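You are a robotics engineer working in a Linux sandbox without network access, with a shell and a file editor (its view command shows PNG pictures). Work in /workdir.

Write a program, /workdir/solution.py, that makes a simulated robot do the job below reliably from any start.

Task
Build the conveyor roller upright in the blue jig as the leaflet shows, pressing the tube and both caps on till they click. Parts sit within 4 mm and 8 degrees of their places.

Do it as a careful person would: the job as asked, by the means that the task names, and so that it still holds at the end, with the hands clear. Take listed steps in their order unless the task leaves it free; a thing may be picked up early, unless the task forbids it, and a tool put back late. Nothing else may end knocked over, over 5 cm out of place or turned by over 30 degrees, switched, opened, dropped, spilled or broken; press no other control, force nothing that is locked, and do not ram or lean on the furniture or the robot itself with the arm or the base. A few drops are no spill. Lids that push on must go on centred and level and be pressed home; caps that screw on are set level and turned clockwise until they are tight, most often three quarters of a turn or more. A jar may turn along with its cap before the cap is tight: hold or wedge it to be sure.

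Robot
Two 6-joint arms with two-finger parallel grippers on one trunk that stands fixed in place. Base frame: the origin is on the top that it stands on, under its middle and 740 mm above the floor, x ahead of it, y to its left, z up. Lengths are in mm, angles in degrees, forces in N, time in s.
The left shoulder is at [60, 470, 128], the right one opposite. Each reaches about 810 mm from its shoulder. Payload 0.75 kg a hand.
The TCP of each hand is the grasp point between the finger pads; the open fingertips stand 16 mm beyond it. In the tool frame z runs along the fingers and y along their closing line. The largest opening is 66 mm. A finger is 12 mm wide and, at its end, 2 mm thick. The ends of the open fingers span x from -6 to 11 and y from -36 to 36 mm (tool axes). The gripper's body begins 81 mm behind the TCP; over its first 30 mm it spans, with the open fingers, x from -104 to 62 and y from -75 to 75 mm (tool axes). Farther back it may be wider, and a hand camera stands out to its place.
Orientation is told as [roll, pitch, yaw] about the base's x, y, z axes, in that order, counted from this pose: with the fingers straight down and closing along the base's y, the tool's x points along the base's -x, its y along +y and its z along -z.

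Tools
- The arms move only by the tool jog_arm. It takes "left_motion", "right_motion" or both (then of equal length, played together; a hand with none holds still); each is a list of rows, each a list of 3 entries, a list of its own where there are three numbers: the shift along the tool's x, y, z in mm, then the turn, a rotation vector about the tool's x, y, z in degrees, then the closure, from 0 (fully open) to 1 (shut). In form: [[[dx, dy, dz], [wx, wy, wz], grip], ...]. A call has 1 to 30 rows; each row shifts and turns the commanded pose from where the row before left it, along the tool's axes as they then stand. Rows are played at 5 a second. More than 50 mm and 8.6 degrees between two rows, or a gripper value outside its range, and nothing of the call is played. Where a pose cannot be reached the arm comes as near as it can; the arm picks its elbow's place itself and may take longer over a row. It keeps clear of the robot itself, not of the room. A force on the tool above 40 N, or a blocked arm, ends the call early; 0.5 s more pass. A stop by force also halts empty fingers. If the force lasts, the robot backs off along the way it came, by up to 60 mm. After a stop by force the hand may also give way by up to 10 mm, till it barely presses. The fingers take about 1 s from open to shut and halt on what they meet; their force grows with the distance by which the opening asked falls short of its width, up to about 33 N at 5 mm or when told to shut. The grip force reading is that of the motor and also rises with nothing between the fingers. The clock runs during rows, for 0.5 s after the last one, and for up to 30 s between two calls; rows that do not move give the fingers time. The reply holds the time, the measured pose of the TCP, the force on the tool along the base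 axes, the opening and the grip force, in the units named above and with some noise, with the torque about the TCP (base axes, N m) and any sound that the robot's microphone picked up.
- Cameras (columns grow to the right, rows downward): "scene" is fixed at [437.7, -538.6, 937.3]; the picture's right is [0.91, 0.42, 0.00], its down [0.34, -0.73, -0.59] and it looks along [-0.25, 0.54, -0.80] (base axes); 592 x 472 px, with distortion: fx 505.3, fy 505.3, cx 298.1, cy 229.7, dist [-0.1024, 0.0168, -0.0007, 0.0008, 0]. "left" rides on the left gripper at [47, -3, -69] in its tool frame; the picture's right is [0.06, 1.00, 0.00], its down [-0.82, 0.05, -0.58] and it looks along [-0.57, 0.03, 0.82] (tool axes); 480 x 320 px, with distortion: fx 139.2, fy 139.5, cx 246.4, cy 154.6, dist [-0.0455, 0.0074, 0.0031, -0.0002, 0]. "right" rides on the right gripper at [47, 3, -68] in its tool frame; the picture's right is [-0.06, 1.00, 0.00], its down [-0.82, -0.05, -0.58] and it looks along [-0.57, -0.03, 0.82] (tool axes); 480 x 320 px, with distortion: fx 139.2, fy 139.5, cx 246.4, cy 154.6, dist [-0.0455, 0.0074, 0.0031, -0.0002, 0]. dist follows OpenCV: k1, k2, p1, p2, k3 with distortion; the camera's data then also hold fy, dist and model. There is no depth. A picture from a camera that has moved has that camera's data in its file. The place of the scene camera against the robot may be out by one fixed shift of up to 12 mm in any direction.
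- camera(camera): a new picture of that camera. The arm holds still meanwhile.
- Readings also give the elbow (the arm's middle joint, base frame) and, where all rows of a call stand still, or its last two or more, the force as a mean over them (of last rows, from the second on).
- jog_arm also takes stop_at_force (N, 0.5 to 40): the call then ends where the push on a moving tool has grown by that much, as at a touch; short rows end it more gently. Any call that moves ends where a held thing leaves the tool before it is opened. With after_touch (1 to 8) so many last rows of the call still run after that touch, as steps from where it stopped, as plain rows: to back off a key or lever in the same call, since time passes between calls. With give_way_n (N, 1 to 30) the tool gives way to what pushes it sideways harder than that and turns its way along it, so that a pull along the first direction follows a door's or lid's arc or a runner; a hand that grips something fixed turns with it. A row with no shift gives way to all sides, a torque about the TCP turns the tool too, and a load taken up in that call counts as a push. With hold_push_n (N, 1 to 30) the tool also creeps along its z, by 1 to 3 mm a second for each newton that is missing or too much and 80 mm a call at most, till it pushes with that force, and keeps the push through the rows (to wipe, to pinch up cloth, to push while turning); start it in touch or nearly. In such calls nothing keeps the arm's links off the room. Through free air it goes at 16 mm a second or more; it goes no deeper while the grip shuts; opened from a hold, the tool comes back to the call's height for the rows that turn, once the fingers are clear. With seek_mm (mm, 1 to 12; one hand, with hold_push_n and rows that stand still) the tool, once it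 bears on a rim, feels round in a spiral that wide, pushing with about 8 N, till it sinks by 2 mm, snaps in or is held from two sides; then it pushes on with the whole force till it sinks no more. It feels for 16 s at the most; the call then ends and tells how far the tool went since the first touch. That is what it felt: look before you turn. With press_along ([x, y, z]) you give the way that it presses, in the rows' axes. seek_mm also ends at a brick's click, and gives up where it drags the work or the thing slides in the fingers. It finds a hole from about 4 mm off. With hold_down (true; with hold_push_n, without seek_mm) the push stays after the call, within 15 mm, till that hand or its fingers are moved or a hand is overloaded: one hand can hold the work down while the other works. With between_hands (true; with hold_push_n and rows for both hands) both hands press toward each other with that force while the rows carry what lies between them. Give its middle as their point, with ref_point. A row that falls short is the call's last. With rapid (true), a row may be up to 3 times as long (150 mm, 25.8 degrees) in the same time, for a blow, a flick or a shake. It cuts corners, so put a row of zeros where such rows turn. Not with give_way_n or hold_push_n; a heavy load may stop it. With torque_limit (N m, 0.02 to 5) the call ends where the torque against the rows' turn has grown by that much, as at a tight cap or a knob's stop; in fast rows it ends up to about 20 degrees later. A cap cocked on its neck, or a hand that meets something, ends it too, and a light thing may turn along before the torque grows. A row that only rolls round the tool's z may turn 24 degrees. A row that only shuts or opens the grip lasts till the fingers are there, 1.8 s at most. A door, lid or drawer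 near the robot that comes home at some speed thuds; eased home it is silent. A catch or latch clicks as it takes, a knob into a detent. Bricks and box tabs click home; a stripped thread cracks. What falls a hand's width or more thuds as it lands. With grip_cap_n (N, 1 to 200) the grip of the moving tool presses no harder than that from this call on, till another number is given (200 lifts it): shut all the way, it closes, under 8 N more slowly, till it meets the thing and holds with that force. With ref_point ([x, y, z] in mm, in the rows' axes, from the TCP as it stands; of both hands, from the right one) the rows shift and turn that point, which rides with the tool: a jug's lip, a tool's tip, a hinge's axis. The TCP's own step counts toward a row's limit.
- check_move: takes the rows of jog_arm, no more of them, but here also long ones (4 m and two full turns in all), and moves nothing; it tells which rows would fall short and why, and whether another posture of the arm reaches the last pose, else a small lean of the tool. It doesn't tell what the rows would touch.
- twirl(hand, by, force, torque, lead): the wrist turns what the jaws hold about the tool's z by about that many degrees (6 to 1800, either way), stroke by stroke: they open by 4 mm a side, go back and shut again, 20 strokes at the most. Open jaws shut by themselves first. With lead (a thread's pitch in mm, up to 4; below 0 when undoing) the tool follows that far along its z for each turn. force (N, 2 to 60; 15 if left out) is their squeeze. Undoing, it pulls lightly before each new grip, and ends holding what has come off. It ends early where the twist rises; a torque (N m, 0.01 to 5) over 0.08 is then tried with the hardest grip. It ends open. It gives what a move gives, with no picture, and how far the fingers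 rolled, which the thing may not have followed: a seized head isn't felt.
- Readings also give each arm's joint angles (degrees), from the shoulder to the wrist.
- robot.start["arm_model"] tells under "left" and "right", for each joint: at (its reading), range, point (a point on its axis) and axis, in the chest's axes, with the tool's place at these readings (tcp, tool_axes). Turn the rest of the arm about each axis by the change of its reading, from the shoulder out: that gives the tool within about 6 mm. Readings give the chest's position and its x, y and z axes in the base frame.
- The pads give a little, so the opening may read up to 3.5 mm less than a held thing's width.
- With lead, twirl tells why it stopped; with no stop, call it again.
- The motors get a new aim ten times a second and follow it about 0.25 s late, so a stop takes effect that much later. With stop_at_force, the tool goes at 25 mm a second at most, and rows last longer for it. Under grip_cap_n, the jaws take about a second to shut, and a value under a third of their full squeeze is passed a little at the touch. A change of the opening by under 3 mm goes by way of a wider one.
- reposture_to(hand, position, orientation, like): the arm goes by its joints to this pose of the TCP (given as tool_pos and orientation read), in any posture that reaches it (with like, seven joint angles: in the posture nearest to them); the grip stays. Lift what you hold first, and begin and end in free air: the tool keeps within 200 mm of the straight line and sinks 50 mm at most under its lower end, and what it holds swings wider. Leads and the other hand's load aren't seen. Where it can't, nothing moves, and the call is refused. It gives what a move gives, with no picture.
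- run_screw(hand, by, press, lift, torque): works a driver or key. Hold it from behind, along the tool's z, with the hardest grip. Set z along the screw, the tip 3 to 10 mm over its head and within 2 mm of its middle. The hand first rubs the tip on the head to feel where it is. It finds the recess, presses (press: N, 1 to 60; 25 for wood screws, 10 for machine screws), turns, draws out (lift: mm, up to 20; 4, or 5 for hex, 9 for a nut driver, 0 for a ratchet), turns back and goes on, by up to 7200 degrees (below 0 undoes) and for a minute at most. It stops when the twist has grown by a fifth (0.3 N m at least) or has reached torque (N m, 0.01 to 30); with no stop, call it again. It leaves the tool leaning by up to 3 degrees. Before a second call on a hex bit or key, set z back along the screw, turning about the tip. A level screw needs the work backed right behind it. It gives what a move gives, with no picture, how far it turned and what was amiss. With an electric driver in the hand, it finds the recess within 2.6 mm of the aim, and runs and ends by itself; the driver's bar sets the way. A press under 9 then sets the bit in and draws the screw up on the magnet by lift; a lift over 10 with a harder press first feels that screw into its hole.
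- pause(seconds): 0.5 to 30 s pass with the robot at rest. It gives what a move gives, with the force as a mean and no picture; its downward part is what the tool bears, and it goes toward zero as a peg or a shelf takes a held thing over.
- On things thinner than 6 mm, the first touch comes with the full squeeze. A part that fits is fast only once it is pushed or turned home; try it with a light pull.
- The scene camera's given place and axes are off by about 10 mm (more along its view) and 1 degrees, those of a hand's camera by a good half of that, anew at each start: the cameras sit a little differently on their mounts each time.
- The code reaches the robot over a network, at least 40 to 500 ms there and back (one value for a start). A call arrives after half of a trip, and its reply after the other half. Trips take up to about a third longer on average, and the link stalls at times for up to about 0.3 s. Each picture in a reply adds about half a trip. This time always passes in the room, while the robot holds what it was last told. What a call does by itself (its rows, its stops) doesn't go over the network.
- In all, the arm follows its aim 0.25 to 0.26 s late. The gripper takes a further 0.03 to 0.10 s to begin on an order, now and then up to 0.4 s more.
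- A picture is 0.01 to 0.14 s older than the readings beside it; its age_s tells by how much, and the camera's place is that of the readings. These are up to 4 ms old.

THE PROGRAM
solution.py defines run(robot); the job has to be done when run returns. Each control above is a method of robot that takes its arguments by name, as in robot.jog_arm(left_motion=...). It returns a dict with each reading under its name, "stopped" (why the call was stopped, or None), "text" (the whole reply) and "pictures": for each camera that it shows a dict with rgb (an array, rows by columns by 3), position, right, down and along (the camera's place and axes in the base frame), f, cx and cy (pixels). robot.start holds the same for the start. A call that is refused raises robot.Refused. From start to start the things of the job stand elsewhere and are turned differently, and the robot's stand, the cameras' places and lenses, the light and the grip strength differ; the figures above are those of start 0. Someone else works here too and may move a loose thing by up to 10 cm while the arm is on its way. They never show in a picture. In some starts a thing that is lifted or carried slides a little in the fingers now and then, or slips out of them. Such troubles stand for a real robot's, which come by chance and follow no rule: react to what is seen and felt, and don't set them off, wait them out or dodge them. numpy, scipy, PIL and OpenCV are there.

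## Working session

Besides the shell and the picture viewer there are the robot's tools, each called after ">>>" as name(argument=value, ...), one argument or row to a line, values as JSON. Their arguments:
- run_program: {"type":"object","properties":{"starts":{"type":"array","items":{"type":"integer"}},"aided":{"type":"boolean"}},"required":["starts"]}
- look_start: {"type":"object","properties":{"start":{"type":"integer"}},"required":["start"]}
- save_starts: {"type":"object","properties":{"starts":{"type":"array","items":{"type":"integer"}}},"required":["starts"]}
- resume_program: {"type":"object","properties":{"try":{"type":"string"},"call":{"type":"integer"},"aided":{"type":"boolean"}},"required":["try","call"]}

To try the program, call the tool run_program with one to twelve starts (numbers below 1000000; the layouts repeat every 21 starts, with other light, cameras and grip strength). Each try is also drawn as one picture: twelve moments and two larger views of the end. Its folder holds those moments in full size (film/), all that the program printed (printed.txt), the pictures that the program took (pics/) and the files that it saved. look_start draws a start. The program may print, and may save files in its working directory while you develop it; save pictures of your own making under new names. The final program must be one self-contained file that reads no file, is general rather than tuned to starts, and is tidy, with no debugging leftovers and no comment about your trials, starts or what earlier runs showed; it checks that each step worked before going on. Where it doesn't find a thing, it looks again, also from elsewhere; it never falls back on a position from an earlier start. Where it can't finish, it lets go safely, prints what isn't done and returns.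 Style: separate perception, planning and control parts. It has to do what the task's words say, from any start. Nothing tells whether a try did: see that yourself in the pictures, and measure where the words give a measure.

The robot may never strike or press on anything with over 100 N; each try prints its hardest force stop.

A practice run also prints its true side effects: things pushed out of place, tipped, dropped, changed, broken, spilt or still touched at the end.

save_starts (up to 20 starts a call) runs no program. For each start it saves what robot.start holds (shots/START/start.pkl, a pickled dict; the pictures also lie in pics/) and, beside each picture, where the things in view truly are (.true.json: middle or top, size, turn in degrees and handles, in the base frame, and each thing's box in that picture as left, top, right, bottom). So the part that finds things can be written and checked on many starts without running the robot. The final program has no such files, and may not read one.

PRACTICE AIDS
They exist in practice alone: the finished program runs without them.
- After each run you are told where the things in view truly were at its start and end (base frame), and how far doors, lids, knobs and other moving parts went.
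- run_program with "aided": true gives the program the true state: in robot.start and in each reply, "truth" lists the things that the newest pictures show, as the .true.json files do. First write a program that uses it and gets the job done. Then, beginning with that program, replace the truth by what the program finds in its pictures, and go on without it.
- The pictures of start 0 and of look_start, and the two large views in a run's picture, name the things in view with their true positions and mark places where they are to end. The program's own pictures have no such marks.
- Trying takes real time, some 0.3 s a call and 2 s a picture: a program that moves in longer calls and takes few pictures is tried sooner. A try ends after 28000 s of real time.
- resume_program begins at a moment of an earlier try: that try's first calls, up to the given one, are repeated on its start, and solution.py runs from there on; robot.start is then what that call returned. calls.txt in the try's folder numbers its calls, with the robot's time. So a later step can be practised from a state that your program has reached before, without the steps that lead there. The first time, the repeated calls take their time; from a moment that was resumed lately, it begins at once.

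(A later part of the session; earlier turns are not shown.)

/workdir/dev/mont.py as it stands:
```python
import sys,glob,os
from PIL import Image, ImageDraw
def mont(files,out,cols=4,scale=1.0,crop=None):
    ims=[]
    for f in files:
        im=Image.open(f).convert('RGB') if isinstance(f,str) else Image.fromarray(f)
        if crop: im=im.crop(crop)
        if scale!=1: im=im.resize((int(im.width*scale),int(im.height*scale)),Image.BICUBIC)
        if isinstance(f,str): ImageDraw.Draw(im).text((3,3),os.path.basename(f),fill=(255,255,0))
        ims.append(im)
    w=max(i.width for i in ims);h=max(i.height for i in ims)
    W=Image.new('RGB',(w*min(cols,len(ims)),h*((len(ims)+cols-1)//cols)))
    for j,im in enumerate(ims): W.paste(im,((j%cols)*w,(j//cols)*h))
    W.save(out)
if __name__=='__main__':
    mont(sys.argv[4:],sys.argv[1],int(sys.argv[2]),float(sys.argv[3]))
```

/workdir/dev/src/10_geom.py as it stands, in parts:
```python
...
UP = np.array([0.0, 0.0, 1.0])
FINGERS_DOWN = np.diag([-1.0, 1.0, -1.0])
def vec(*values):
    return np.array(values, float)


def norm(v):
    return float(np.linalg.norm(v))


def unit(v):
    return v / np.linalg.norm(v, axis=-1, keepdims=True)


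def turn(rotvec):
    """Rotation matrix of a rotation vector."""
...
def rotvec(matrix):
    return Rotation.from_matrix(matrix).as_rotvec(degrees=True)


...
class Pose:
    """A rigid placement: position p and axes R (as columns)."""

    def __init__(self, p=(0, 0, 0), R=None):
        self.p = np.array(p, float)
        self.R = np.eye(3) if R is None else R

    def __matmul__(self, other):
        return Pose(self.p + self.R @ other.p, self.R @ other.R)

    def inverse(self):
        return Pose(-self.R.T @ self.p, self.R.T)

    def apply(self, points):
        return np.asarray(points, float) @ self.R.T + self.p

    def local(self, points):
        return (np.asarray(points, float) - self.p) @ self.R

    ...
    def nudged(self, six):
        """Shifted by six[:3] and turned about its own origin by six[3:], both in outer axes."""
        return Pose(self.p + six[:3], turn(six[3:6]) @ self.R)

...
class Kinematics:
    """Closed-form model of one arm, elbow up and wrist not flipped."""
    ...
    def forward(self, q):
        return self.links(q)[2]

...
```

View /workdir/pics/a.png

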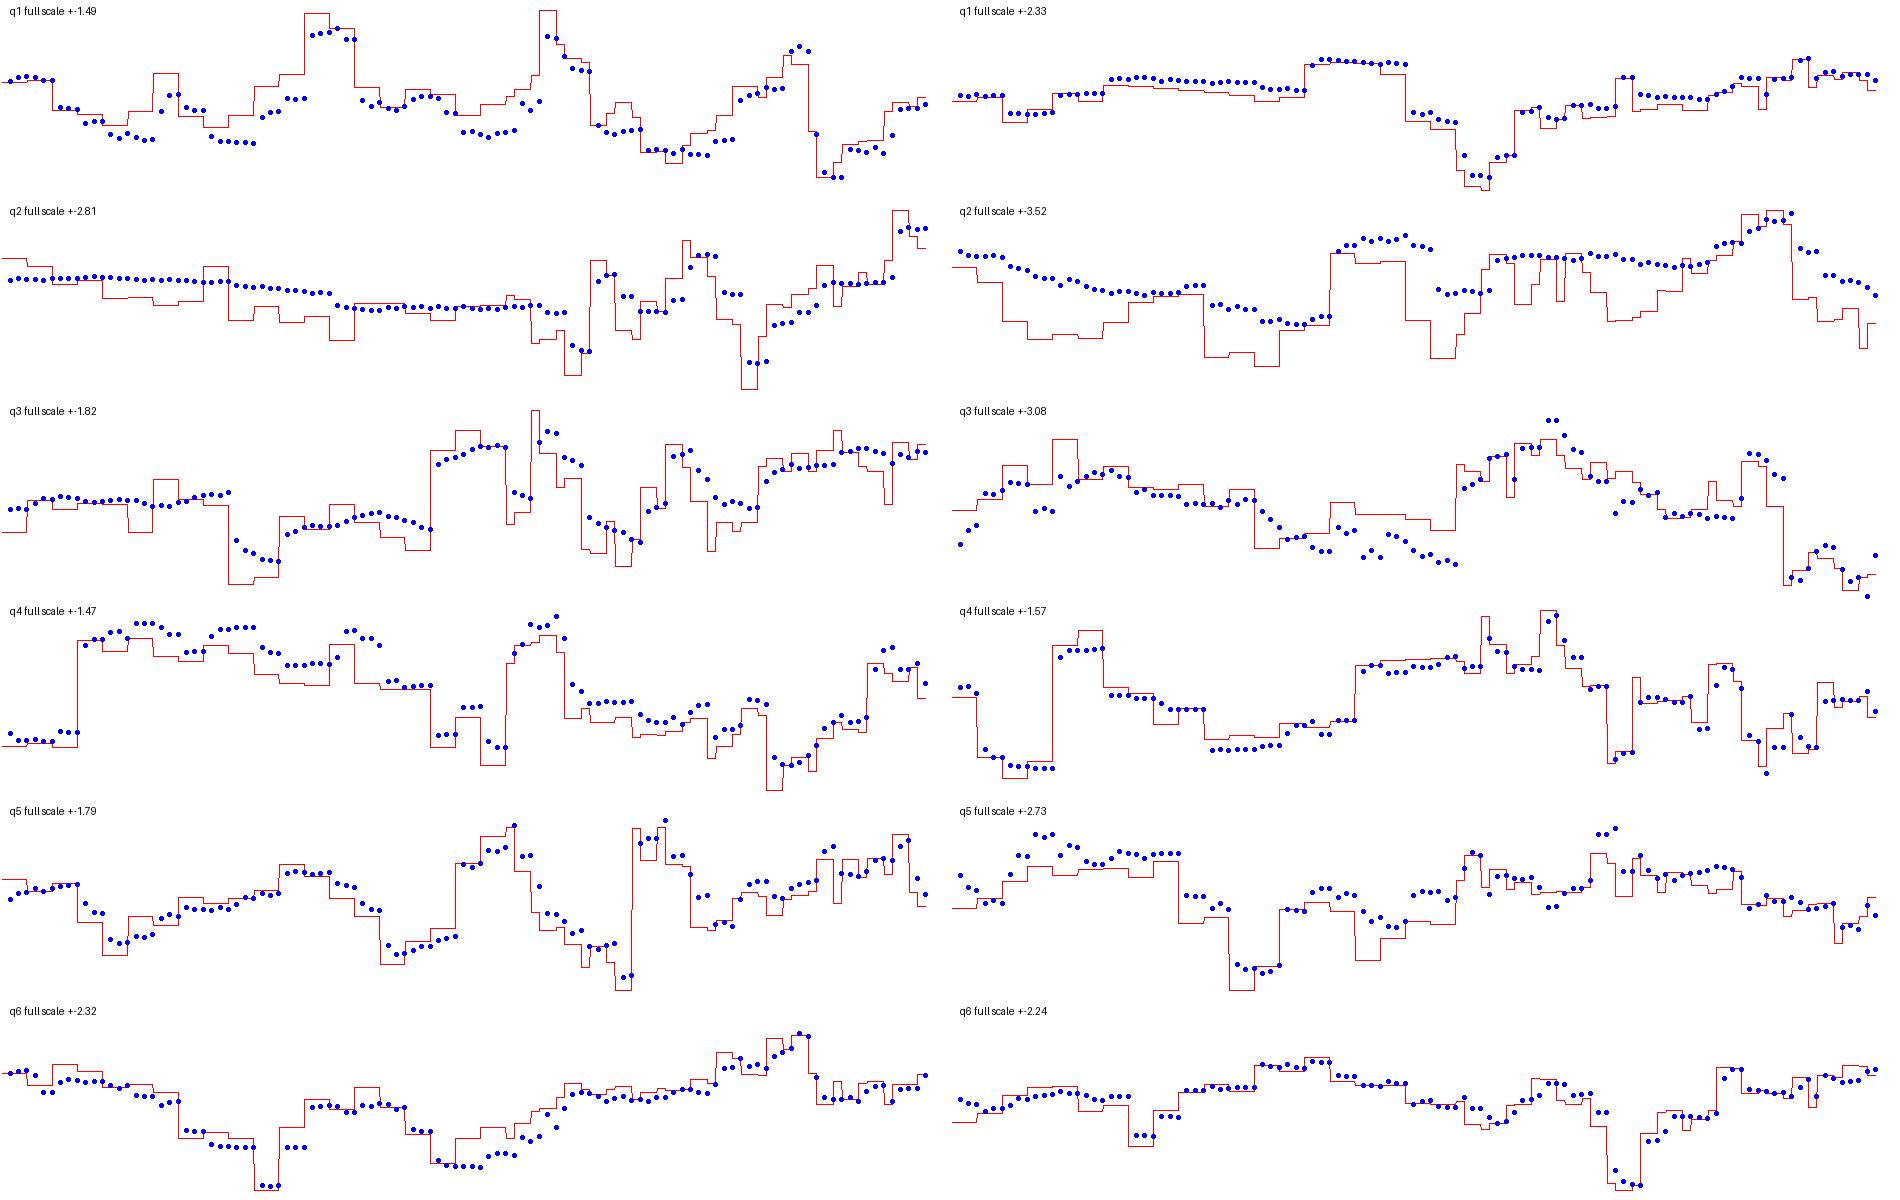

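```bash
cd /workdir/dev; cat > t6.py <<'EOF'
exec(open('src/10_geom.py').read())
import pickle,glob
np.set_printoptions(precision=2, suppress=True, linewidth=200)
d=pickle.load(open('../shots/1/start.pkl','rb')); K=Kinematics(d['arm_model']['left'],vec(0,0,128)); print(K.__dict__)
for f in sorted(glob.glob('../runs/006*/id.pkl')):
    D=pickle.load(open(f,'rb'))
    C=np.array([x[1] for x in D]); M=np.array([x[2] for x in D]); J=np.array([x[3] for x in D])[:,[0,1,3,4,5,6]]*[-1,1,1,-1,1,-1]
    print('ik-read',(M-J)[:110].mean(0),(M-J)[:110].std(0),(M-J)[110:].mean(0),(M-J)[110:].std(0))
    tau=[]
    for x,q in zip(D,M):
        p=K.forward(q); Jm=np.array([np.r_[(K.forward(q+e*.01).p-p.p)/np.radians(.01)/1000,rotvec(K.forward(q+e*.01).R@p.R.T)/.01] for e in np.eye(6)])
        tau.append(Jm@np.r_[x[4],x[5]])
    tau=np.array(tau)
    for h in (slice(0,110),slice(110,220)):
        for j in range(6):
            e=(J-C)[h,j]; A=np.c_[tau[h,j],np.ones(110)]; k=np.linalg.lstsq(A,e,rcond=None)[0]; print('  q',j+1,'deg/Nm',k,'res',(e-A@k).std().round(2),'tau range',np.percentile(tau[h,j],[2,98]),'e',np.percentile(e,[2,98]))
    if '1/' in f:
        for i in range(0,30): print((J-C)[i],tau[i], J[i]-J[0])
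EOF
python3 t6.py
```

```text
{'shoulder': array([ 60., 470., 128.]), 'upper': 305.85671481921077, 'fore': 300.1182600242778, 'hand': 199.80783267930212, 'crank': 11.220267806061116}
ik-read [-0.   -0.03 -0.02 -0.01 -0.   -0.04] [0.04 0.04 0.05 0.04 0.04 0.05] [ 0.   -0.04  0.05 -0.01 -0.06 -0.05] [0.04 0.07 0.13 0.04 0.08 0.04]
  q 1 deg/Nm [ 0.17 -0.19] res 0.19 tau range [-0.3   0.44] e [-0.55  0.21]
  q 2 deg/Nm [0.47 0.19] res 0.5 tau range [-0.9   1.42] e [-0.68  1.09]
  q 3 deg/Nm [0.25 0.18] res 0.2 tau range [-2.15  2.39] e [-0.5   0.81]
  q 4 deg/Nm [0.15 0.24] res 0.15 tau range [-0.25  0.33] e [-0.09  0.68]
  q 5 deg/Nm [0.11 0.09] res 0.22 tau range [-1.27  1.15] e [-0.37  0.57]
  q 6 deg/Nm [ 4.23 -0.13] res 0.21 tau range [-0.05  0.04] e [-0.64  0.27]
  q 1 deg/Nm [0.17 0.15] res 0.12 tau range [-0.58  0.49] e [-0.11  0.37]
  q 2 deg/Nm [0.09 1.13] res 0.91 tau range [-1.86  2.25] e [-0.51  2.82]
  q 3 deg/Nm [ 0.04 -0.32] res 0.6 tau range [-3.44  3.17] e [-1.31  1.02]
  q 4 deg/Nm [ 0.32 -0.05] res 0.15 tau range [-0.21  0.2 ] e [-0.35  0.27]
  q 5 deg/Nm [0.05 0.42] res 0.39 tau range [-3.05  2.73] e [-0.29  1.3 ]
  q 6 deg/Nm [2.13 0.08] res 0.19 tau range [-0.07  0.05] e [-0.34  0.56]
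[ 0.07 -0.67  0.5   0.15 -0.36  0.08] [-0.22 -0.24  0.24 -0.11  0.15  0.02] [0. 0. 0. 0. 0. 0.]
[ 0.07 -0.67  0.5   0.15 -0.26  0.08] [-0.03 -0.2   0.15 -0.07  0.14  0.03] [0.  0.  0.  0.  0.1 0. ]
[ 0.07 -0.57  0.5   0.15 -0.26  0.08] [ 0.13 -0.59 -0.27  0.08  0.07  0.  ] [0.  0.1 0.  0.  0.1 0. ]
[ 0.04 -0.32 -0.03  0.1  -0.03  0.27] [-0.12 -0.64 -1.33 -0.06 -0.41  0.03] [ 0.   0.1  0.1  0.   0.1 -0.1]
[-0.06 -0.32  0.07  0.1  -0.03 -0.13] [ 0.26 -0.68 -0.9   0.16 -0.22  0.04] [-0.1  0.1  0.2  0.   0.1 -0.5]
[-0.06 -0.32  0.07  0.1  -0.03 -0.13] [ 0.04 -0.33 -0.4   0.   -0.15 -0.  ] [-0.1  0.1  0.2  0.   0.1 -0.5]
[ 0.03  0.24  0.24  0.26  0.01 -0.45] [ 0.12  0.15  0.25  0.12 -0.06 -0.  ] [-0.5  0.1  0.2  0.1  0.3 -0.3]
[-0.07  0.24  0.24  0.26  0.01 -0.45] [ 0.04  0.39  0.45  0.05 -0.09 -0.01] [-0.6  0.1  0.2  0.1  0.3 -0.3]
[-0.07  0.24  0.24  0.26  0.01 -0.45] [ 0.44  0.21  0.41  0.34 -0.01 -0.  ] [-0.6  0.1  0.2  0.1  0.3 -0.3]
[-0.21  0.13  0.02 -0.1   0.4  -0.28] [0.16 0.15 0.05 0.06 0.09 0.02] [-0.8  0.1  0.1  1.5 -0.1 -0.3]
[-0.21  0.13  0.12  0.    0.2  -0.28] [ 0.08 -0.22 -0.15  0.02  0.23  0.01] [-0.8  0.1  0.2  1.6 -0.3 -0.3]
[-0.21  0.13  0.12  0.    0.2  -0.28] [ 0.   -0.45 -0.42 -0.05  0.16 -0.03] [-0.8  0.1  0.2  1.6 -0.3 -0.3]
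[-0.12  0.67  0.15  0.3   0.36  0.13] [ 0.12  0.26 -0.01  0.1  -0.03  0.01] [-0.9  0.1  0.2  1.7 -0.8 -0.3]
[-0.22  0.67  0.15  0.3   0.26  0.03] [-0.11  0.15 -0.59 -0.04 -0.34 -0.  ] [-1.   0.1  0.2  1.7 -0.9 -0.4]
[-0.22  0.67  0.15  0.3   0.26  0.03] [ 0.16  0.01 -0.56  0.18 -0.25  0.04] [-1.   0.1  0.2  1.7 -0.9 -0.4]
[-0.44  0.63  0.71  0.18 -0.42 -0.25] [0.1  0.72 1.1  0.02 0.12 0.03] [-1.   0.1  0.2  1.8 -0.8 -0.6]
[-0.44  0.53  0.61  0.18 -0.32 -0.25] [0.07 0.56 0.95 0.   0.09 0.02] [-1.   0.   0.1  1.8 -0.7 -0.6]
[-0.44  0.53  0.61  0.18 -0.32 -0.25] [-0.02  0.48  0.84 -0.09  0.13 -0.01] [-1.   0.   0.1  1.8 -0.7 -0.6]
[-0.58  0.8  -0.57  0.47  0.15 -0.23] [-0.19 -0.18 -1.69 -0.07 -1.15 -0.01] [-0.5  0.   0.   1.8 -0.4 -0.8]
[-0.38  0.8  -0.47  0.37  0.15 -0.23] [ 0.27 -0.41 -1.86  0.26 -1.06  0.01] [-0.3  0.   0.1  1.7 -0.4 -0.8]
[-0.38  0.8  -0.47  0.37  0.15 -0.23] [-0.15 -0.04 -1.53 -0.03 -1.07  0.02] [-0.3  0.   0.1  1.7 -0.4 -0.8]
[ 0.13  0.65  0.03  0.16 -0.2   0.24] [ 0.15 -0.14 -1.63  0.19 -1.14  0.04] [-0.5  0.   0.2  1.4 -0.2 -1.5]
[ 0.13  0.65  0.03  0.16 -0.2   0.24] [ 0.25 -0.58 -1.8   0.21 -0.96 -0.01] [-0.5  0.   0.2  1.4 -0.2 -1.5]
[ 0.13  0.65  0.03  0.16 -0.2   0.24] [-0.26 -0.02 -1.56 -0.07 -1.18  0.04] [-0.5  0.   0.2  1.4 -0.2 -1.5]
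[-0.18 -0.52  0.26  0.2  -0.09 -0.3 ] [ 0.15 -0.36 -0.32  0.08 -0.01  0.01] [-1.  -0.1  0.3  1.7 -0.2 -1.9]
[-0.18 -0.42  0.26  0.2  -0.09 -0.3 ] [-0.   -0.46 -0.42 -0.05  0.1   0.  ] [-1.   0.   0.3  1.7 -0.2 -1.9]
[-0.18 -0.42  0.26  0.2  -0.09 -0.3 ] [-0.14 -0.27 -0.2  -0.11  0.12  0.04] [-1.   0.   0.3  1.7 -0.2 -1.9]
[-0.38  1.17  0.85  0.41 -0.09 -0.14] [ 0.14  1.53  1.6   0.06 -0.04 -0.01] [-1.  -0.1 -0.7  1.8 -0.1 -1.9]
[-0.38  1.07  0.65  0.41  0.01 -0.14] [0.15 1.16 1.54 0.03 0.14 0.01] [-1.  -0.2 -0.9  1.8  0.  -1.9]
[-0.38  1.07  0.65  0.41  0.01 -0.14] [ 0.05  0.85  1.05 -0.01  0.01  0.02] [-1.  -0.2 -0.9  1.8  0.  -1.9]
ik-read [ 0.   -0.   -0.    0.   -0.04 -0.05] [0.04 0.04 0.05 0.04 0.05 0.05] [-0.   -0.01  0.01  0.   -0.05 -0.04] [0.03 0.08 0.14 0.05 0.08 0.04]
  q 1 deg/Nm [ 0.16 -0.63] res 0.14 tau range [-0.36  0.35] e [-0.87 -0.37]
  q 2 deg/Nm [0.5  0.04] res 0.46 tau range [-0.9   1.05] e [-0.73  0.97]
  q 3 deg/Nm [0.24 0.25] res 0.18 tau range [-1.95  1.88] e [-0.3   0.76]
  q 4 deg/Nm [0.23 0.73] res 0.14 tau range [-0.28  0.21] e [0.46 1.  ]
  q 5 deg/Nm [ 0.12 -0.02] res 0.21 tau range [-1.15  0.96] e [-0.43  0.39]
  q 6 deg/Nm [ 1.5  -0.41] res 0.18 tau range [-0.04  0.04] e [-0.82 -0.08]
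  q 1 deg/Nm [ 0.17 -0.12] res 0.13 tau range [-0.49  0.46] e [-0.38  0.12]
  q 2 deg/Nm [0.1  0.96] res 0.78 tau range [-1.68  1.78] e [-0.28  2.24]
  q 3 deg/Nm [-0.03 -0.55] res 0.41 tau range [-2.95  2.86] e [-1.24  0.31]
  q 4 deg/Nm [0.4  0.41] res 0.17 tau range [-0.21  0.21] e [-0.    0.74]
  q 5 deg/Nm [0.11 0.4 ] res 0.28 tau range [-2.73  2.44] e [-0.15  1.19]
  q 6 deg/Nm [2.29 0.1 ] res 0.2 tau range [-0.06  0.05] e [-0.23  0.52]
```

```bash
cd /workdir/dev; cat > t7.py <<'EOF'
import pickle,glob,numpy as np
from scipy.optimize import least_squares
np.set_printoptions(precision=2, suppress=True, linewidth=200)
for f in sorted(glob.glob('../runs/006*/id.pkl')):
    D=pickle.load(open(f,'rb'))
    C=np.array([x[1] for x in D]); M=np.array([x[2] for x in D]); J=(M+np.array([x[3] for x in D])[:,[0,1,3,4,5,6]]*[-1,1,1,-1,1,-1])/2
    for h in (slice(0,110),slice(110,220)):
        for j in range(6):
            c=C[h,j]; q=J[h,j]
            def res(v):
                e=c[1:]+v[0]-q[:-1]; return np.sign(e)*np.maximum(abs(e)-v[1],0)*v[3]+v[2]*np.clip(e,-v[1],v[1])-np.diff(q)
            s=min((least_squares(res,[np.mean(q-c),d,.1,1],bounds=([-3,0,0,.5],[3,3,1,1.2])) for d in(.1,.3,1)),key=lambda s:s.cost)
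            print('q',j+1,'centre,play,creep,gain',s.x,'res %.2f'%s.fun.std(),'step %.2f'%np.diff(q).std(), end=' | ')
            # coupling with the other joints' steps
            A=np.diff(C[h],axis=0); k=np.linalg.lstsq(A,s.fun,rcond=None)[0]; print(k,'%.2f'%(s.fun-A@k).std())
        print()
EOF
python3 t7.py
```

```text
q 1 centre,play,creep,gain [-0.16  0.3   0.2   1.07] res 0.11 step 0.30 | [-0.07 -0.01 -0.03 -0.01 -0.02  0.04] 0.11
q 2 centre,play,creep,gain [0.16 0.94 0.06 1.06] res 0.07 step 0.41 | [0.02 0.02 0.   0.01 0.04 0.03] 0.06
q 3 centre,play,creep,gain [0.16 0.67 0.13 0.98] res 0.07 step 0.29 | [-0.04 -0.02  0.01  0.05  0.01  0.02] 0.06
q 4 centre,play,creep,gain [0.24 0.15 0.19 0.88] res 0.10 step 0.30 | [ 0.01 -0.    0.03 -0.   -0.   -0.04] 0.10
q 5 centre,play,creep,gain [0.08 0.38 0.28 0.96] res 0.11 step 0.37 | [ 0.01  0.02 -0.04 -0.1  -0.01  0.01] 0.10
q 6 centre,play,creep,gain [-0.14  0.49  0.25  1.19] res 0.12 step 0.28 | [-0.07 -0.01  0.01  0.03  0.01 -0.01] 0.12

q 1 centre,play,creep,gain [0.15 0.18 0.14 0.98] res 0.05 step 0.25 | [-0.01 -0.02  0.    0.01 -0.01 -0.01] 0.05
q 2 centre,play,creep,gain [1.02 1.64 0.08 1.13] res 0.17 step 0.38 | [ 0.05 -0.01 -0.02  0.01  0.03  0.07] 0.16
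q 3 centre,play,creep,gain [-0.2   1.47  0.26  1.2 ] res 0.35 step 0.59 | [ 0.06 -0.12 -0.13  0.07 -0.08 -0.08] 0.32
q 4 centre,play,creep,gain [-0.07  0.24  0.26  1.01] res 0.10 step 0.37 | [-0.01 -0.01  0.01 -0.    0.02 -0.02] 0.10
q 5 centre,play,creep,gain [0.41 0.42 0.15 0.91] res 0.26 step 0.44 | [ 0.04  0.11  0.01 -0.07 -0.1   0.09] 0.24
q 6 centre,play,creep,gain [0.07 0.33 0.26 0.99] res 0.10 step 0.28 | [-0.03  0.01 -0.01 -0.02 -0.03 -0.01] 0.09

q 1 centre,play,creep,gain [-0.62  0.15  0.12  0.9 ] res 0.07 step 0.26 | [-0.03 -0.   -0.01  0.02 -0.01 -0.  ] 0.07
q 2 centre,play,creep,gain [0.12 0.75 0.04 0.97] res 0.05 step 0.38 | [-0.02 -0.    0.01  0.02  0.02 -0.  ] 0.05
q 3 centre,play,creep,gain [0.24 0.53 0.15 0.99] res 0.07 step 0.35 | [-0.02  0.01 -0.01  0.02  0.    0.03] 0.07
q 4 centre,play,creep,gain [0.73 0.22 0.29 1.  ] res 0.08 step 0.34 | [-0.02  0.01  0.03  0.    0.02  0.01] 0.08
q 5 centre,play,creep,gain [-0.03  0.3   0.16  0.97] res 0.09 step 0.38 | [-0.01  0.    0.01 -0.04 -0.   -0.03] 0.09
q 6 centre,play,creep,gain [-0.42  0.29  0.19  1.04] res 0.10 step 0.29 | [-0.02  0.03  0.02  0.03  0.02  0.01] 0.09

q 1 centre,play,creep,gain [-0.12  0.22  0.19  0.99] res 0.05 step 0.25 | [-0.01 -0.   -0.   -0.03  0.01  0.02] 0.04
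q 2 centre,play,creep,gain [0.96 1.18 0.08 1.  ] res 0.13 step 0.44 | [-0.04 -0.01  0.   -0.01 -0.01 -0.07] 0.13
q 3 centre,play,creep,gain [-0.52  0.56  0.27  1.2 ] res 0.31 step 0.59 | [ 0.1  -0.04 -0.08  0.1  -0.1  -0.14] 0.30
q 4 centre,play,creep,gain [0.4  0.26 0.25 0.97] res 0.08 step 0.37 | [-0.02  0.01  0.01 -0.01 -0.03 -0.02] 0.08
q 5 centre,play,creep,gain [0.39 0.41 0.29 0.9 ] res 0.21 step 0.45 | [ 0.01  0.04  0.03 -0.1  -0.04  0.11] 0.20
q 6 centre,play,creep,gain [0.1  0.36 0.21 1.12] res 0.09 step 0.28 | [-0.02  0.02 -0.01 -0.06 -0.01  0.01] 0.08
```

```bash
cd /workdir/dev; cat > src/20_shapes.py <<'EOF'

# ---------------------------------------------------------------------------------------------
# Shapes of the things, each in a frame of its own with z up from its foot
# ---------------------------------------------------------------------------------------------

def circle(radius, z, count):
    a = np.linspace(0, 2 * np.pi, count, endpoint=False)
    return (np.c_[radius * np.cos(a), radius * np.sin(a), np.full(count, float(z))],
            np.c_[-np.sin(a), np.cos(a), 0 * a])


def line(a, b, count):
    a, b = np.asarray(a, float), np.asarray(b, float)
    return a + (b - a) * ((np.arange(count) + 0.5) / count)[:, None], np.tile(unit(b - a), (count, 1))


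def joined(pieces):
    return np.vstack([p[0] for p in pieces]), np.vstack([p[1] for p in pieces])


def span_inside(points, eye, normals, offsets):
    """The stretch of each sight line (0 at the point, 1 at the eye) where normals . x <= offsets."""
    excess = points @ normals.T - offsets
    slope = (eye - points) @ normals.T
    t = -excess / np.where(abs(slope) < 1e-9, 1e-9, slope)
    return np.where(slope < 0, t, 0).max(1).clip(min=0), np.where(slope >= 0, t, 1).min(1).clip(max=1)


class Shape:
    """A stack of cylinders (radius, foot, top) with rings (radius, z) marked on it, on an optional plate."""

    def __init__(self, cylinders, rings=(), plate=None):
        self.cylinders, self.rings, self.plate = cylinders, rings, plate
        self.height = max(c[2] for c in cylinders)
        self.radius = max(c[0] for c in cylinders)

    def outline(self, eye):
        """Points and tangents of the edges that may show from the eye."""
        pieces = [circle(r, z, int(16 + 1.2 * r)) for r, z in self.rings]
        for r, foot, top in self.cylinders:
            pieces.append(circle(r, top, int(16 + 1.2 * r)))
            points, tangents = circle(r, foot, int(16 + 1.2 * r))
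            facing = points[:, :2] @ eye[:2] > r * r
            pieces.append((points[facing], tangents[facing]))
            reach = np.hypot(eye[0], eye[1])
            if reach > 1.05 * r and top - foot > 6:
                for side in (-1, 1):
                    a = np.arctan2(eye[1], eye[0]) + side * np.arccos(r / reach)
                    x, y = r * np.cos(a), r * np.sin(a)
                    pieces.append(line([x, y, foot], [x, y, top], int(2 + (top - foot) / 5)))
        if self.plate:
            w, d, top = self.plate
            corners = vec([w, d, 0], [-w, d, 0], [-w, -d, 0], [w, -d, 0])
            for a, b in zip(corners, np.roll(corners, 1, 0)):
                middle = (a + b) / 2
                z = 0 if (eye - middle) @ middle > 0 else top
                pieces.append(line(a + z * UP, b + z * UP, int(4 + norm(a - b) / 7)))
        return joined(pieces)

    def hides(self, points, eye, grow=-0.15):
        """Which of the points this shape, grown by that much, hides from the eye."""
        hidden = np.zeros(len(points), bool)
        way = (eye - points)[:, :2]
        for r, foot, top in self.cylinders:
            t0, t1 = span_inside(points, eye, vec([0, 0, 1], [0, 0, -1]), vec(top, -foot) + grow)
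            t = np.clip(-(points[:, :2] * way).sum(1) / ((way * way).sum(1) + 1e-9), t0, t1)
            hidden |= (t0 < t1) & (np.linalg.norm(points[:, :2] + t[:, None] * way, axis=1) < r + grow)
        if self.plate:
            t0, t1 = span_inside(points, eye, np.r_[np.eye(3), -np.eye(3)], np.r_[self.plate, self.plate[:2], 0] + grow)
            hidden |= t0 < t1
        return hidden


class Fingers:
    """The two finger ends at a given opening, in the tool frame."""

    def __init__(self, opening):
        self.half = opening / 2

    def outline(self, eye):
        near, far = vec(9.06, self.half + 0.58, 16.23), vec(-0.75, self.half + 0.09, 15.15)
        corners = [near + 30 * vec(0.196, 0.453, -1), near, far, far + 50 * vec(-0.36, 0.098, -1)]
        pieces = []
        for mirror in (vec(1, 1, 1), vec(1, -1, 1)):
            for a, b, count in zip(corners, corners[1:], (14, 5, 14)):
                a, b = a + 0.07 * (b - a), b - 0.07 * (b - a)
                pieces.append(line(a * mirror, b * mirror, count) if mirror[1] > 0 else line(b * mirror, a * mirror, count))
        return joined(pieces)

    def hides(self, points, eye, grow=-5.0):
        hidden = np.zeros(len(points), bool)
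        for s in (-1, 1):
            normals = vec([0, 0, 1], [0, 0, -1], [0, -s, -0.098], [0, s, 0.55], [-1, 0, 0.36], [1, 0, 0.2])
            offsets = vec(16, 70, -self.half - 1.6, self.half + 10.3, 6.2, 12.3) + grow
            t0, t1 = span_inside(points, eye, normals, offsets)
            hidden |= t0 < t1
        return hidden

EOF
cat > src/30_vision.py <<'EOF'

# ---------------------------------------------------------------------------------------------
# Perception: pictures, and fitting shapes to their edges
# ---------------------------------------------------------------------------------------------

def sample(image, pixels):
    flat = np.nan_to_num(pixels).reshape(-1, 2).clip(-10, 2000).astype(np.float32)
    grid = np.zeros((-(-len(flat) // 1024) * 1024 or 1024, 2), np.float32)
    grid[:len(flat)] = flat
    values = cv2.remap(image, grid.reshape(-1, 1024, 2), None, cv2.INTER_LINEAR, borderMode=cv2.BORDER_REPLICATE)
    return values.reshape(len(grid), -1)[:len(flat)].reshape(pixels.shape[:-1] + image.shape[2:])


class View:
    """One picture with its lens. `camera` is where it was taken from; `tool` that of its hand, if any."""

    def __init__(self, picture):
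        self.rgb = picture["rgb"]
        u, _, v = np.linalg.svd(np.c_[picture["right"], picture["down"], picture["along"]])
        self.camera = Pose(picture["position"], u @ v)
        self.focal = vec(picture["f"], picture.get("fy", picture["f"]))
        self.middle = vec(picture["cx"], picture["cy"])
        self.dist = np.array(picture.get("dist", np.zeros(5)), float)
        self.size = vec(*self.rgb.shape[1::-1])
        self.tool = self.mount = self.fingers = None
        tones = np.sqrt(self.rgb.astype(np.float32) + 8) * 20
        self.tones = cv2.GaussianBlur(tones, (0, 0), 0.6)

    def project(self, local):
        """Pixels of points given in the camera's frame; those behind or far aside land off the picture."""
        depth = np.maximum(local[..., 2], 1e-6)
        x, y = local[..., 0] / depth, local[..., 1] / depth
        r2 = x * x + y * y
        k1, k2, p1, p2, k3 = self.dist
        limit = 2.0 * ((self.size / 2 / self.focal) ** 2).sum()
        q = np.minimum(r2, limit)
        scale, skew = 1 + q * (k1 + q * (k2 + q * k3)), r2 < limit
        return np.stack([x * scale + skew * (2 * p1 * x * y + p2 * (r2 + 2 * x * x)),
                         y * scale + skew * (p1 * (r2 + 2 * y * y) + 2 * p2 * x * y)], -1) * self.focal + self.middle

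    def inside(self, pixels, border=2.0):
        return ((pixels > border) & (pixels < self.size - 1 - border)).all(-1)

    def trace(self, camera, bodies, index):
        """The visible outline of one of the bodies (shape, pose): its points, pixels and pixel normals."""
        shape, pose = bodies[index]
        points, tangents = shape.outline(pose.local(camera.p))
        relative = camera.inverse() @ pose
        pixels = self.project(relative.apply(points))
        along = self.project(relative.apply(points + 0.1 * tangents)) - pixels
        seen = self.inside(pixels)
        for k, (other, place) in enumerate(bodies):
            where, eye = place.local(pose.apply(points)), place.local(camera.p)
            if k == index:
                seen &= ~other.hides(where, eye)
            elif norm(place.local(pose.p)[:2]) < 12 and not isinstance(other, Fingers):
                seen &= ~other.hides(where, eye, 0.3)
            else:
                seen &= ~other.hides(where, eye, 1.2)
        return points[seen], pixels[seen], unit(np.c_[along[:, 1], -along[:, 0]][seen] + 1e-12)

    def slope(self, pixels, normals):
        """How sharply the colour changes across an edge supposed at these pixels."""
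        side = 1.2 * normals[..., ::-1] * vec(1, -1)
        step = sum(sample(self.tones, pixels + k * side + 0.5 * normals) - sample(self.tones, pixels + k * side - 0.5 * normals)
                   for k in (-1, 0, 1))
        return np.linalg.norm(step, axis=-1) / 3

    def edges(self, pixels, normals, reach):
        """Offset along each normal to the likeliest edge within reach, and its strength."""
        t = np.arange(-reach - 0.5, reach + 0.51, 0.25)
        g = self.slope(pixels[:, None] + t[:, None] * normals[:, None], normals[:, None])
        g = (g[:, :-2] + 2 * g[:, 1:-1] + g[:, 2:]) / 4
        a, b, c, t = g[:, :-2], g[:, 1:-1], g[:, 2:], t[2:-2]
        score = np.where((b >= a) & (b >= c), np.sqrt(b) * np.exp(-0.5 * (t / reach) ** 2), 0)
        at = np.arange(len(g)), score.argmax(1)
        offset = t[at[1]] + 0.125 * (a[at] - c[at]) / np.minimum(a[at] - 2 * b[at] + c[at], -1e-6)
        return offset, np.where(score[at] > 0, b[at], 0)


class Fit:
    """Fits parameters so that outlines lie on edges.

    `scene(x)` gives, for each picture, (view, camera pose, bodies, how many of the first bodies to fit);
    the other bodies only hide things. The parameters are expected near zero, within `spread`.
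    """

    FAINT = 4.0      # weakest slope that counts as an edge
    NOISE = 0.6      # px; generous, as neighbouring points err together

    def __init__(self, scene, spread, start=None):
        self.scene, self.spread = scene, np.array(spread, float)
        self.x = np.zeros(len(spread)) if start is None else np.array(start, float)
        self.error, self.support, self.count = self.spread, {}, {}

    def traces(self):
        return [(i, k, view, bodies[k][0]) + view.trace(camera, bodies, k)
                for i, (view, camera, bodies, fitted) in enumerate(self.scene(self.x)) for k in range(fitted)]

    def pixels(self, x, traces):
        scene = self.scene(x)
        return np.vstack([view.project((scene[i][1].inverse() @ scene[i][2][k][1]).apply(points))
                          for i, k, view, _, points, _, _ in traces])

    def scan(self, candidates, cap=25.0):
        """Moves to the best of the candidate changes, judged by the edges under the outlines."""
        traces = self.traces()
        if not sum(len(t[4]) for t in traces):
            return self
        base = self.pixels(self.x, traces)
        used = np.flatnonzero(abs(candidates).max(0))
        flow = np.array([self.pixels(self.x + np.eye(len(self.x))[j], traces) - base for j in used])
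        score, first = np.zeros(len(candidates)), 0
        for _, _, view, _, points, pixels, normals in traces:
            moved = pixels + np.tensordot(candidates[:, used], flow[:, first:first + len(points)], 1)
            score += np.sqrt(view.slope(moved, normals).clip(max=cap) / cap).sum(1)
            first += len(points)
        self.x = self.x + candidates[np.argmax(score - 0.5 * (((self.x + candidates) / self.spread) ** 2).sum(1))]
        return self

    def refine(self, reaches=(3.0, 2.0, 1.5, 1.25)):
        for reach in reaches:
            traces = [t for t in self.traces() if len(t[4])]
            self.support, self.count = {}, {}
            if not traces:
                return self
            offset, strength = np.hstack([t[2].edges(t[5], t[6], reach) for t in traces])
            normals, base = np.vstack([t[6] for t in traces]), np.vstack([t[5] for t in traces])
            jacobian = np.array([((self.pixels(self.x + 0.01 * e, traces) - base) * normals).sum(1) / 0.01
                                 for e in np.eye(len(self.x))]).T
            trust = (strength > self.FAINT) * np.minimum(strength / (3 * self.FAINT), 1) / self.NOISE ** 2
            step = np.zeros(len(self.x))
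            for width in (reach, 0.6 * reach, 0.35 * reach, 0.3 * reach, 0.3 * reach):
                weight = trust / (1 + ((offset - jacobian @ step) / width) ** 2) ** 2
                information = jacobian.T @ (weight[:, None] * jacobian) + np.diag(self.spread ** -2)
                step = np.linalg.solve(information, jacobian.T @ (weight * offset) - self.x / self.spread ** 2)
            self.x = self.x + step
            self.error = np.sqrt(np.diag(np.linalg.inv(information)))
            good = (strength > self.FAINT) & (abs(offset - jacobian @ step) < 0.7)
            owner = np.concatenate([[t[1]] * len(t[4]) for t in traces])
            for k in set(owner):
                self.support[k], self.count[k] = good[owner == k].mean(), int(good[owner == k].sum())
        return self


def grid_of(size, **axes):
    """All combinations of changes; axes are given as p<index>=(half range, step)."""
    values = [np.arange(-int(half / step), int(half / step) + 1) * step for half, step in axes.values()]
    changes = np.zeros((int(np.prod([len(v) for v in values])), size))
    changes[:, [int(name[1:]) for name in axes]] = np.stack(np.meshgrid(*values), -1).reshape(len(changes), -1)
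    return changes


def fit_mount(view, nominal):
    """Where the hand camera truly sits on its gripper, from the open fingers in its picture."""
    def mount(x):
        return nominal @ Pose().nudged(x)

    fit = Fit(lambda x: [(view, mount(x), [(view.fingers, Pose())], 1)], [4, 4, 9, 0.4, 0.4, 0.4])
    fit.scan(grid_of(6, p0=(12, 1.5), p1=(12, 1.5), p2=(20, 2.5)), cap=50).scan(grid_of(6, p0=(3, 1), p1=(3, 1), p2=(4, 1)), cap=50)
    fit.refine()
    return mount(fit.x), fit.support.get(0, 0.0)

EOF
cat > off.py <<'EOF'
import glob,pickle,json,sys,time
for f in sorted(glob.glob('/workdir/dev/src/[1-4]*.py')): exec(compile(open(f).read(),f,'exec'))
from PIL import Image, ImageDraw
from mont import mont
np.set_printoptions(precision=2, suppress=True, linewidth=200)
def readpose(r,side): return Pose(r[side+'_tool_pos'],Rotation.from_euler('xyz',r[side+'_orientation'],degrees=True).as_matrix()@FINGERS_DOWN)
def overlay(fit,i=0,box=None,z=3,size=110):
    tr=[t for t in fit.traces() if t[0]==i]; view=fit.scene(fit.x)[i][0]
    if box is None:
        P=tr[0][5]; c=(P.max(0)+P.min(0))/2 if len(P) else view.middle; box=np.r_[c-size/2,c+size/2].round().astype(int)
    im=Image.fromarray((255*(view.rgb/255.)**.7).astype(np.uint8)).crop(tuple(box)); im=im.resize((int(im.width*z),int(im.height*z)),Image.BICUBIC); d=ImageDraw.Draw(im)
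    for t in tr:
        for u,v in (t[5]+.5-box[:2])*z: d.ellipse([u-.6,v-.6,u+.6,v+.6],fill=[(255,0,255),(0,255,255),(255,255,0),(255,128,0)][t[1]%4])
    return np.array(im)
EOF
cat > t8.py <<'EOF'
from off import *
L=pickle.load(open('/workdir/runs/005_start1/log.pkl','rb'))
d=pickle.load(open('/workdir/shots/1/start.pkl','rb')); nominal=readpose(d,'left').inverse()@View(d['pictures']['left']).camera
V=[]
for tag,c,r,j in L:
    v=View(r['pictures'][c]); v.tool=v.camera@nominal.inverse(); v.fingers=Fingers(j['left_gripper_width']); V.append((tag,v))
t=time.time()
for tag,v in V[:12:2]:
    m,s=fit_mount(v,nominal); print(m.p,rotvec(nominal.R.T@m.R),s)
print(time.time()-t)
mount=m
pos=dict(black=(244,333),red=(404,279),yellow=(182,-23),roller=(89,80),steel=(488,375),jig=(237,201))
S=dict(black=Shape([(22,0,28),(25,28,32),(21.7,32,46)],[(6.8,46)]),red=Shape([(10.5,0,20)]),yellow=Shape([(21.7,0,12),(25,12,16),(17,16,28)],[(6.5,28),(13,28)]),
 roller=Shape([(25,0,100)],[(22,100)]),steel=Shape([(6,6,199),(4,199,201)]),jig=Shape([(20,12,40)],[(8.2,40)],(55,55,12)))
ims=[]
for tag,v in V[1:]:
    def scene(x):
        tool=v.tool.nudged(np.r_[0,0,0,x[3:]]); return [(v,tool@mount,[(S[tag],Pose(np.r_[pos[tag],0]+x[:3],turn(vec(0,0,45)))),(v.fingers,tool)],1)]
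    f=Fit(scene,[10,10,5,2,2,2]).scan(grid_of(6,p0=(20,1),p1=(20,1))).refine(); print(tag,f.x,f.error,f.support); ims.append(overlay(f,z=3.5,size=90))
mont(ims,'/workdir/pics/a.png',6)
EOF
time python3 t8.py
```

```text
[ 38.41   2.21 -58.46] [ 0.05 -0.34  0.14] 0.9696969696969697
[ 38.43   2.14 -58.45] [ 0.03 -0.31  0.14] 1.0
[ 38.45   2.06 -58.54] [ 0.02 -0.27  0.13] 0.9848484848484849
[ 38.36   2.2  -58.44] [ 0.07 -0.33  0.16] 0.9848484848484849
[ 38.44   2.08 -58.43] [ 0.01 -0.26  0.18] 1.0
[ 38.46   2.09 -58.44] [ 0.   -0.28  0.17] 1.0
0.6614134311676025
black [ 2.16 -1.58 -1.28  0.99 -0.2  -0.01] [3.23 3.41 1.18 1.18 1.11 2.  ] {np.int64(0): np.float64(0.697841726618705)}
black [-1.19 -4.08 -1.79 -0.78  0.32 -0.07] [0.75 0.86 0.46 0.59 0.62 1.99] {np.int64(0): np.float64(0.8279569892473119)}
black [-2.03 -3.69 -0.91  0.28  0.92  0.  ] [0.47 0.46 0.34 0.51 0.5  2.  ] {np.int64(0): np.float64(0.8461538461538461)}
black [-0.43 -4.96  0.07 -0.67 -0.18  0.07] [0.76 0.72 0.34 0.39 0.37 1.99] {np.int64(0): np.float64(0.73125)}
black [-0.47 -4.74  2.01 -0.09 -0.53  0.13] [1.18 1.28 0.53 0.47 0.41 1.97] {np.int64(0): np.float64(0.7108433734939759)}
red [ 3.65 -1.51 -1.35  0.56  0.19 -0.01] [4.62 4.7  4.38 1.4  1.36 2.  ] {np.int64(0): np.float64(0.5961538461538461)}
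red [-1.81 -2.21 -0.64  1.21  1.76 -0.05] [0.77 1.02 0.83 0.82 0.93 1.99] {np.int64(0): np.float64(1.0)}
red [-2.18 -2.95 -1.98  1.32  2.45  0.  ] [0.69 0.62 0.74 0.8  0.82 2.  ] {np.int64(0): np.float64(0.9411764705882353)}
red [-0.65 -4.09 -4.02  1.35  2.93  0.07] [1.13 1.14 1.05 0.91 1.   1.99] {np.int64(0): np.float64(0.9245283018867925)}
red [ 1.58 -5.52 -4.96  2.08  2.47  0.14] [1.62 1.68 1.24 0.98 1.22 1.97] {np.int64(0): np.float64(0.9433962264150944)}
yellow [ 0.3  -4.22  2.98  1.39 -1.21 -0.  ] [3.46 3.31 1.32 1.07 1.12 2.  ] {np.int64(0): np.float64(0.6337209302325582)}
yellow [-4.1  -3.9   3.86  1.82 -0.53 -0.08] [0.74 0.52 0.29 0.5  0.49 1.99] {np.int64(0): np.float64(0.7246376811594203)}
yellow [-5.42 -4.99 -0.14  0.79  0.69 -0.  ] [0.53 0.58 0.43 0.76 0.76 2.  ] {np.int64(0): np.float64(0.49122807017543857)}
yellow [-7.93 -6.45 -0.    1.53  4.51  0.16] [1.18 0.69 0.63 0.84 0.77 1.99] {np.int64(0): np.float64(0.5083798882681564)}
yellow [-5.9  -5.95  1.39  2.86  0.99  0.24] [1.79 0.47 0.66 0.54 0.61 1.97] {np.int64(0): np.float64(0.6739130434782609)}
roller [-5.99 -4.95 -0.05  1.53  0.17  0.01] [0.62 0.48 0.55 0.25 0.33 2.  ] {np.int64(0): np.float64(0.8424657534246576)}
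roller [-5.06 -5.48  0.2   0.36 -0.29 -0.09] [1.43 1.17 0.4  1.4  1.51 2.  ] {np.int64(0): np.float64(0.9431818181818182)}
roller [-6.01 -4.74  0.96  1.55 -0.03  0.  ] [0.25 0.24 0.25 0.19 0.24 2.  ] {np.int64(0): np.float64(0.8413793103448276)}
roller [-6.7  -5.68  1.86  1.31  0.36  0.13] [1.12 0.35 0.26 0.15 0.15 1.99] {np.int64(0): np.float64(0.78)}
steel [ 2.24 -2.99 -2.2  -0.64 -0.22 -0.  ] [0.94 0.48 2.27 0.15 0.22 2.  ] {np.int64(0): np.float64(0.8741258741258742)}
steel [ 1.77 -2.6  -5.83 -1.14 -0.55 -0.04] [0.35 0.8  1.42 0.13 0.17 1.99] {np.int64(0): np.float64(0.75177304964539)}
steel [ 2.58 -3.15 -3.58 -0.72 -0.25 -0.  ] [0.81 0.39 1.57 0.14 0.21 2.  ] {np.int64(0): np.float64(0.7342657342657343)}
steel [ 3.12 -3.1  -1.95 -0.41  0.6   0.05] [1.59 1.09 1.26 0.14 0.34 1.99] {np.int64(0): np.float64(0.7569444444444444)}
steel [ 0.95 -3.54 -1.94 -0.1   1.52  0.14] [2.12 2.21 1.42 0.18 0.42 1.95] {np.int64(0): np.float64(0.7986111111111112)}
steel [ 2.44 -3.99 -1.08  0.81  4.11  0.16] [1.55 2.4  0.3  0.17 0.47 1.94] {np.int64(0): np.float64(0.7841726618705036)}
jig [-1.75 -0.43 -4.55  1.97  0.83  0.91] [3.25 2.77 1.28 0.63 0.73 0.51] {np.int64(0): np.float64(0.7784431137724551)}
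jig [-2.32 -3.39  2.03  1.05 -0.39 -0.13] [0.25 0.28 0.27 0.29 0.26 0.27] {np.int64(0): np.float64(0.7983193277310925)}
jig [-3.1  -4.22  2.08  0.91  0.58 -0.06] [0.27 0.34 0.24 0.28 0.26 0.22] {np.int64(0): np.float64(0.620253164556962)}
jig [-1.17 -7.76  1.89 -0.21  0.3   1.13] [0.38 0.33 0.25 0.26 0.33 0.17] {np.int64(0): np.float64(0.6441717791411042)}
real	0m5.068s
user	0m5.849s
sys	0m0.866s
```

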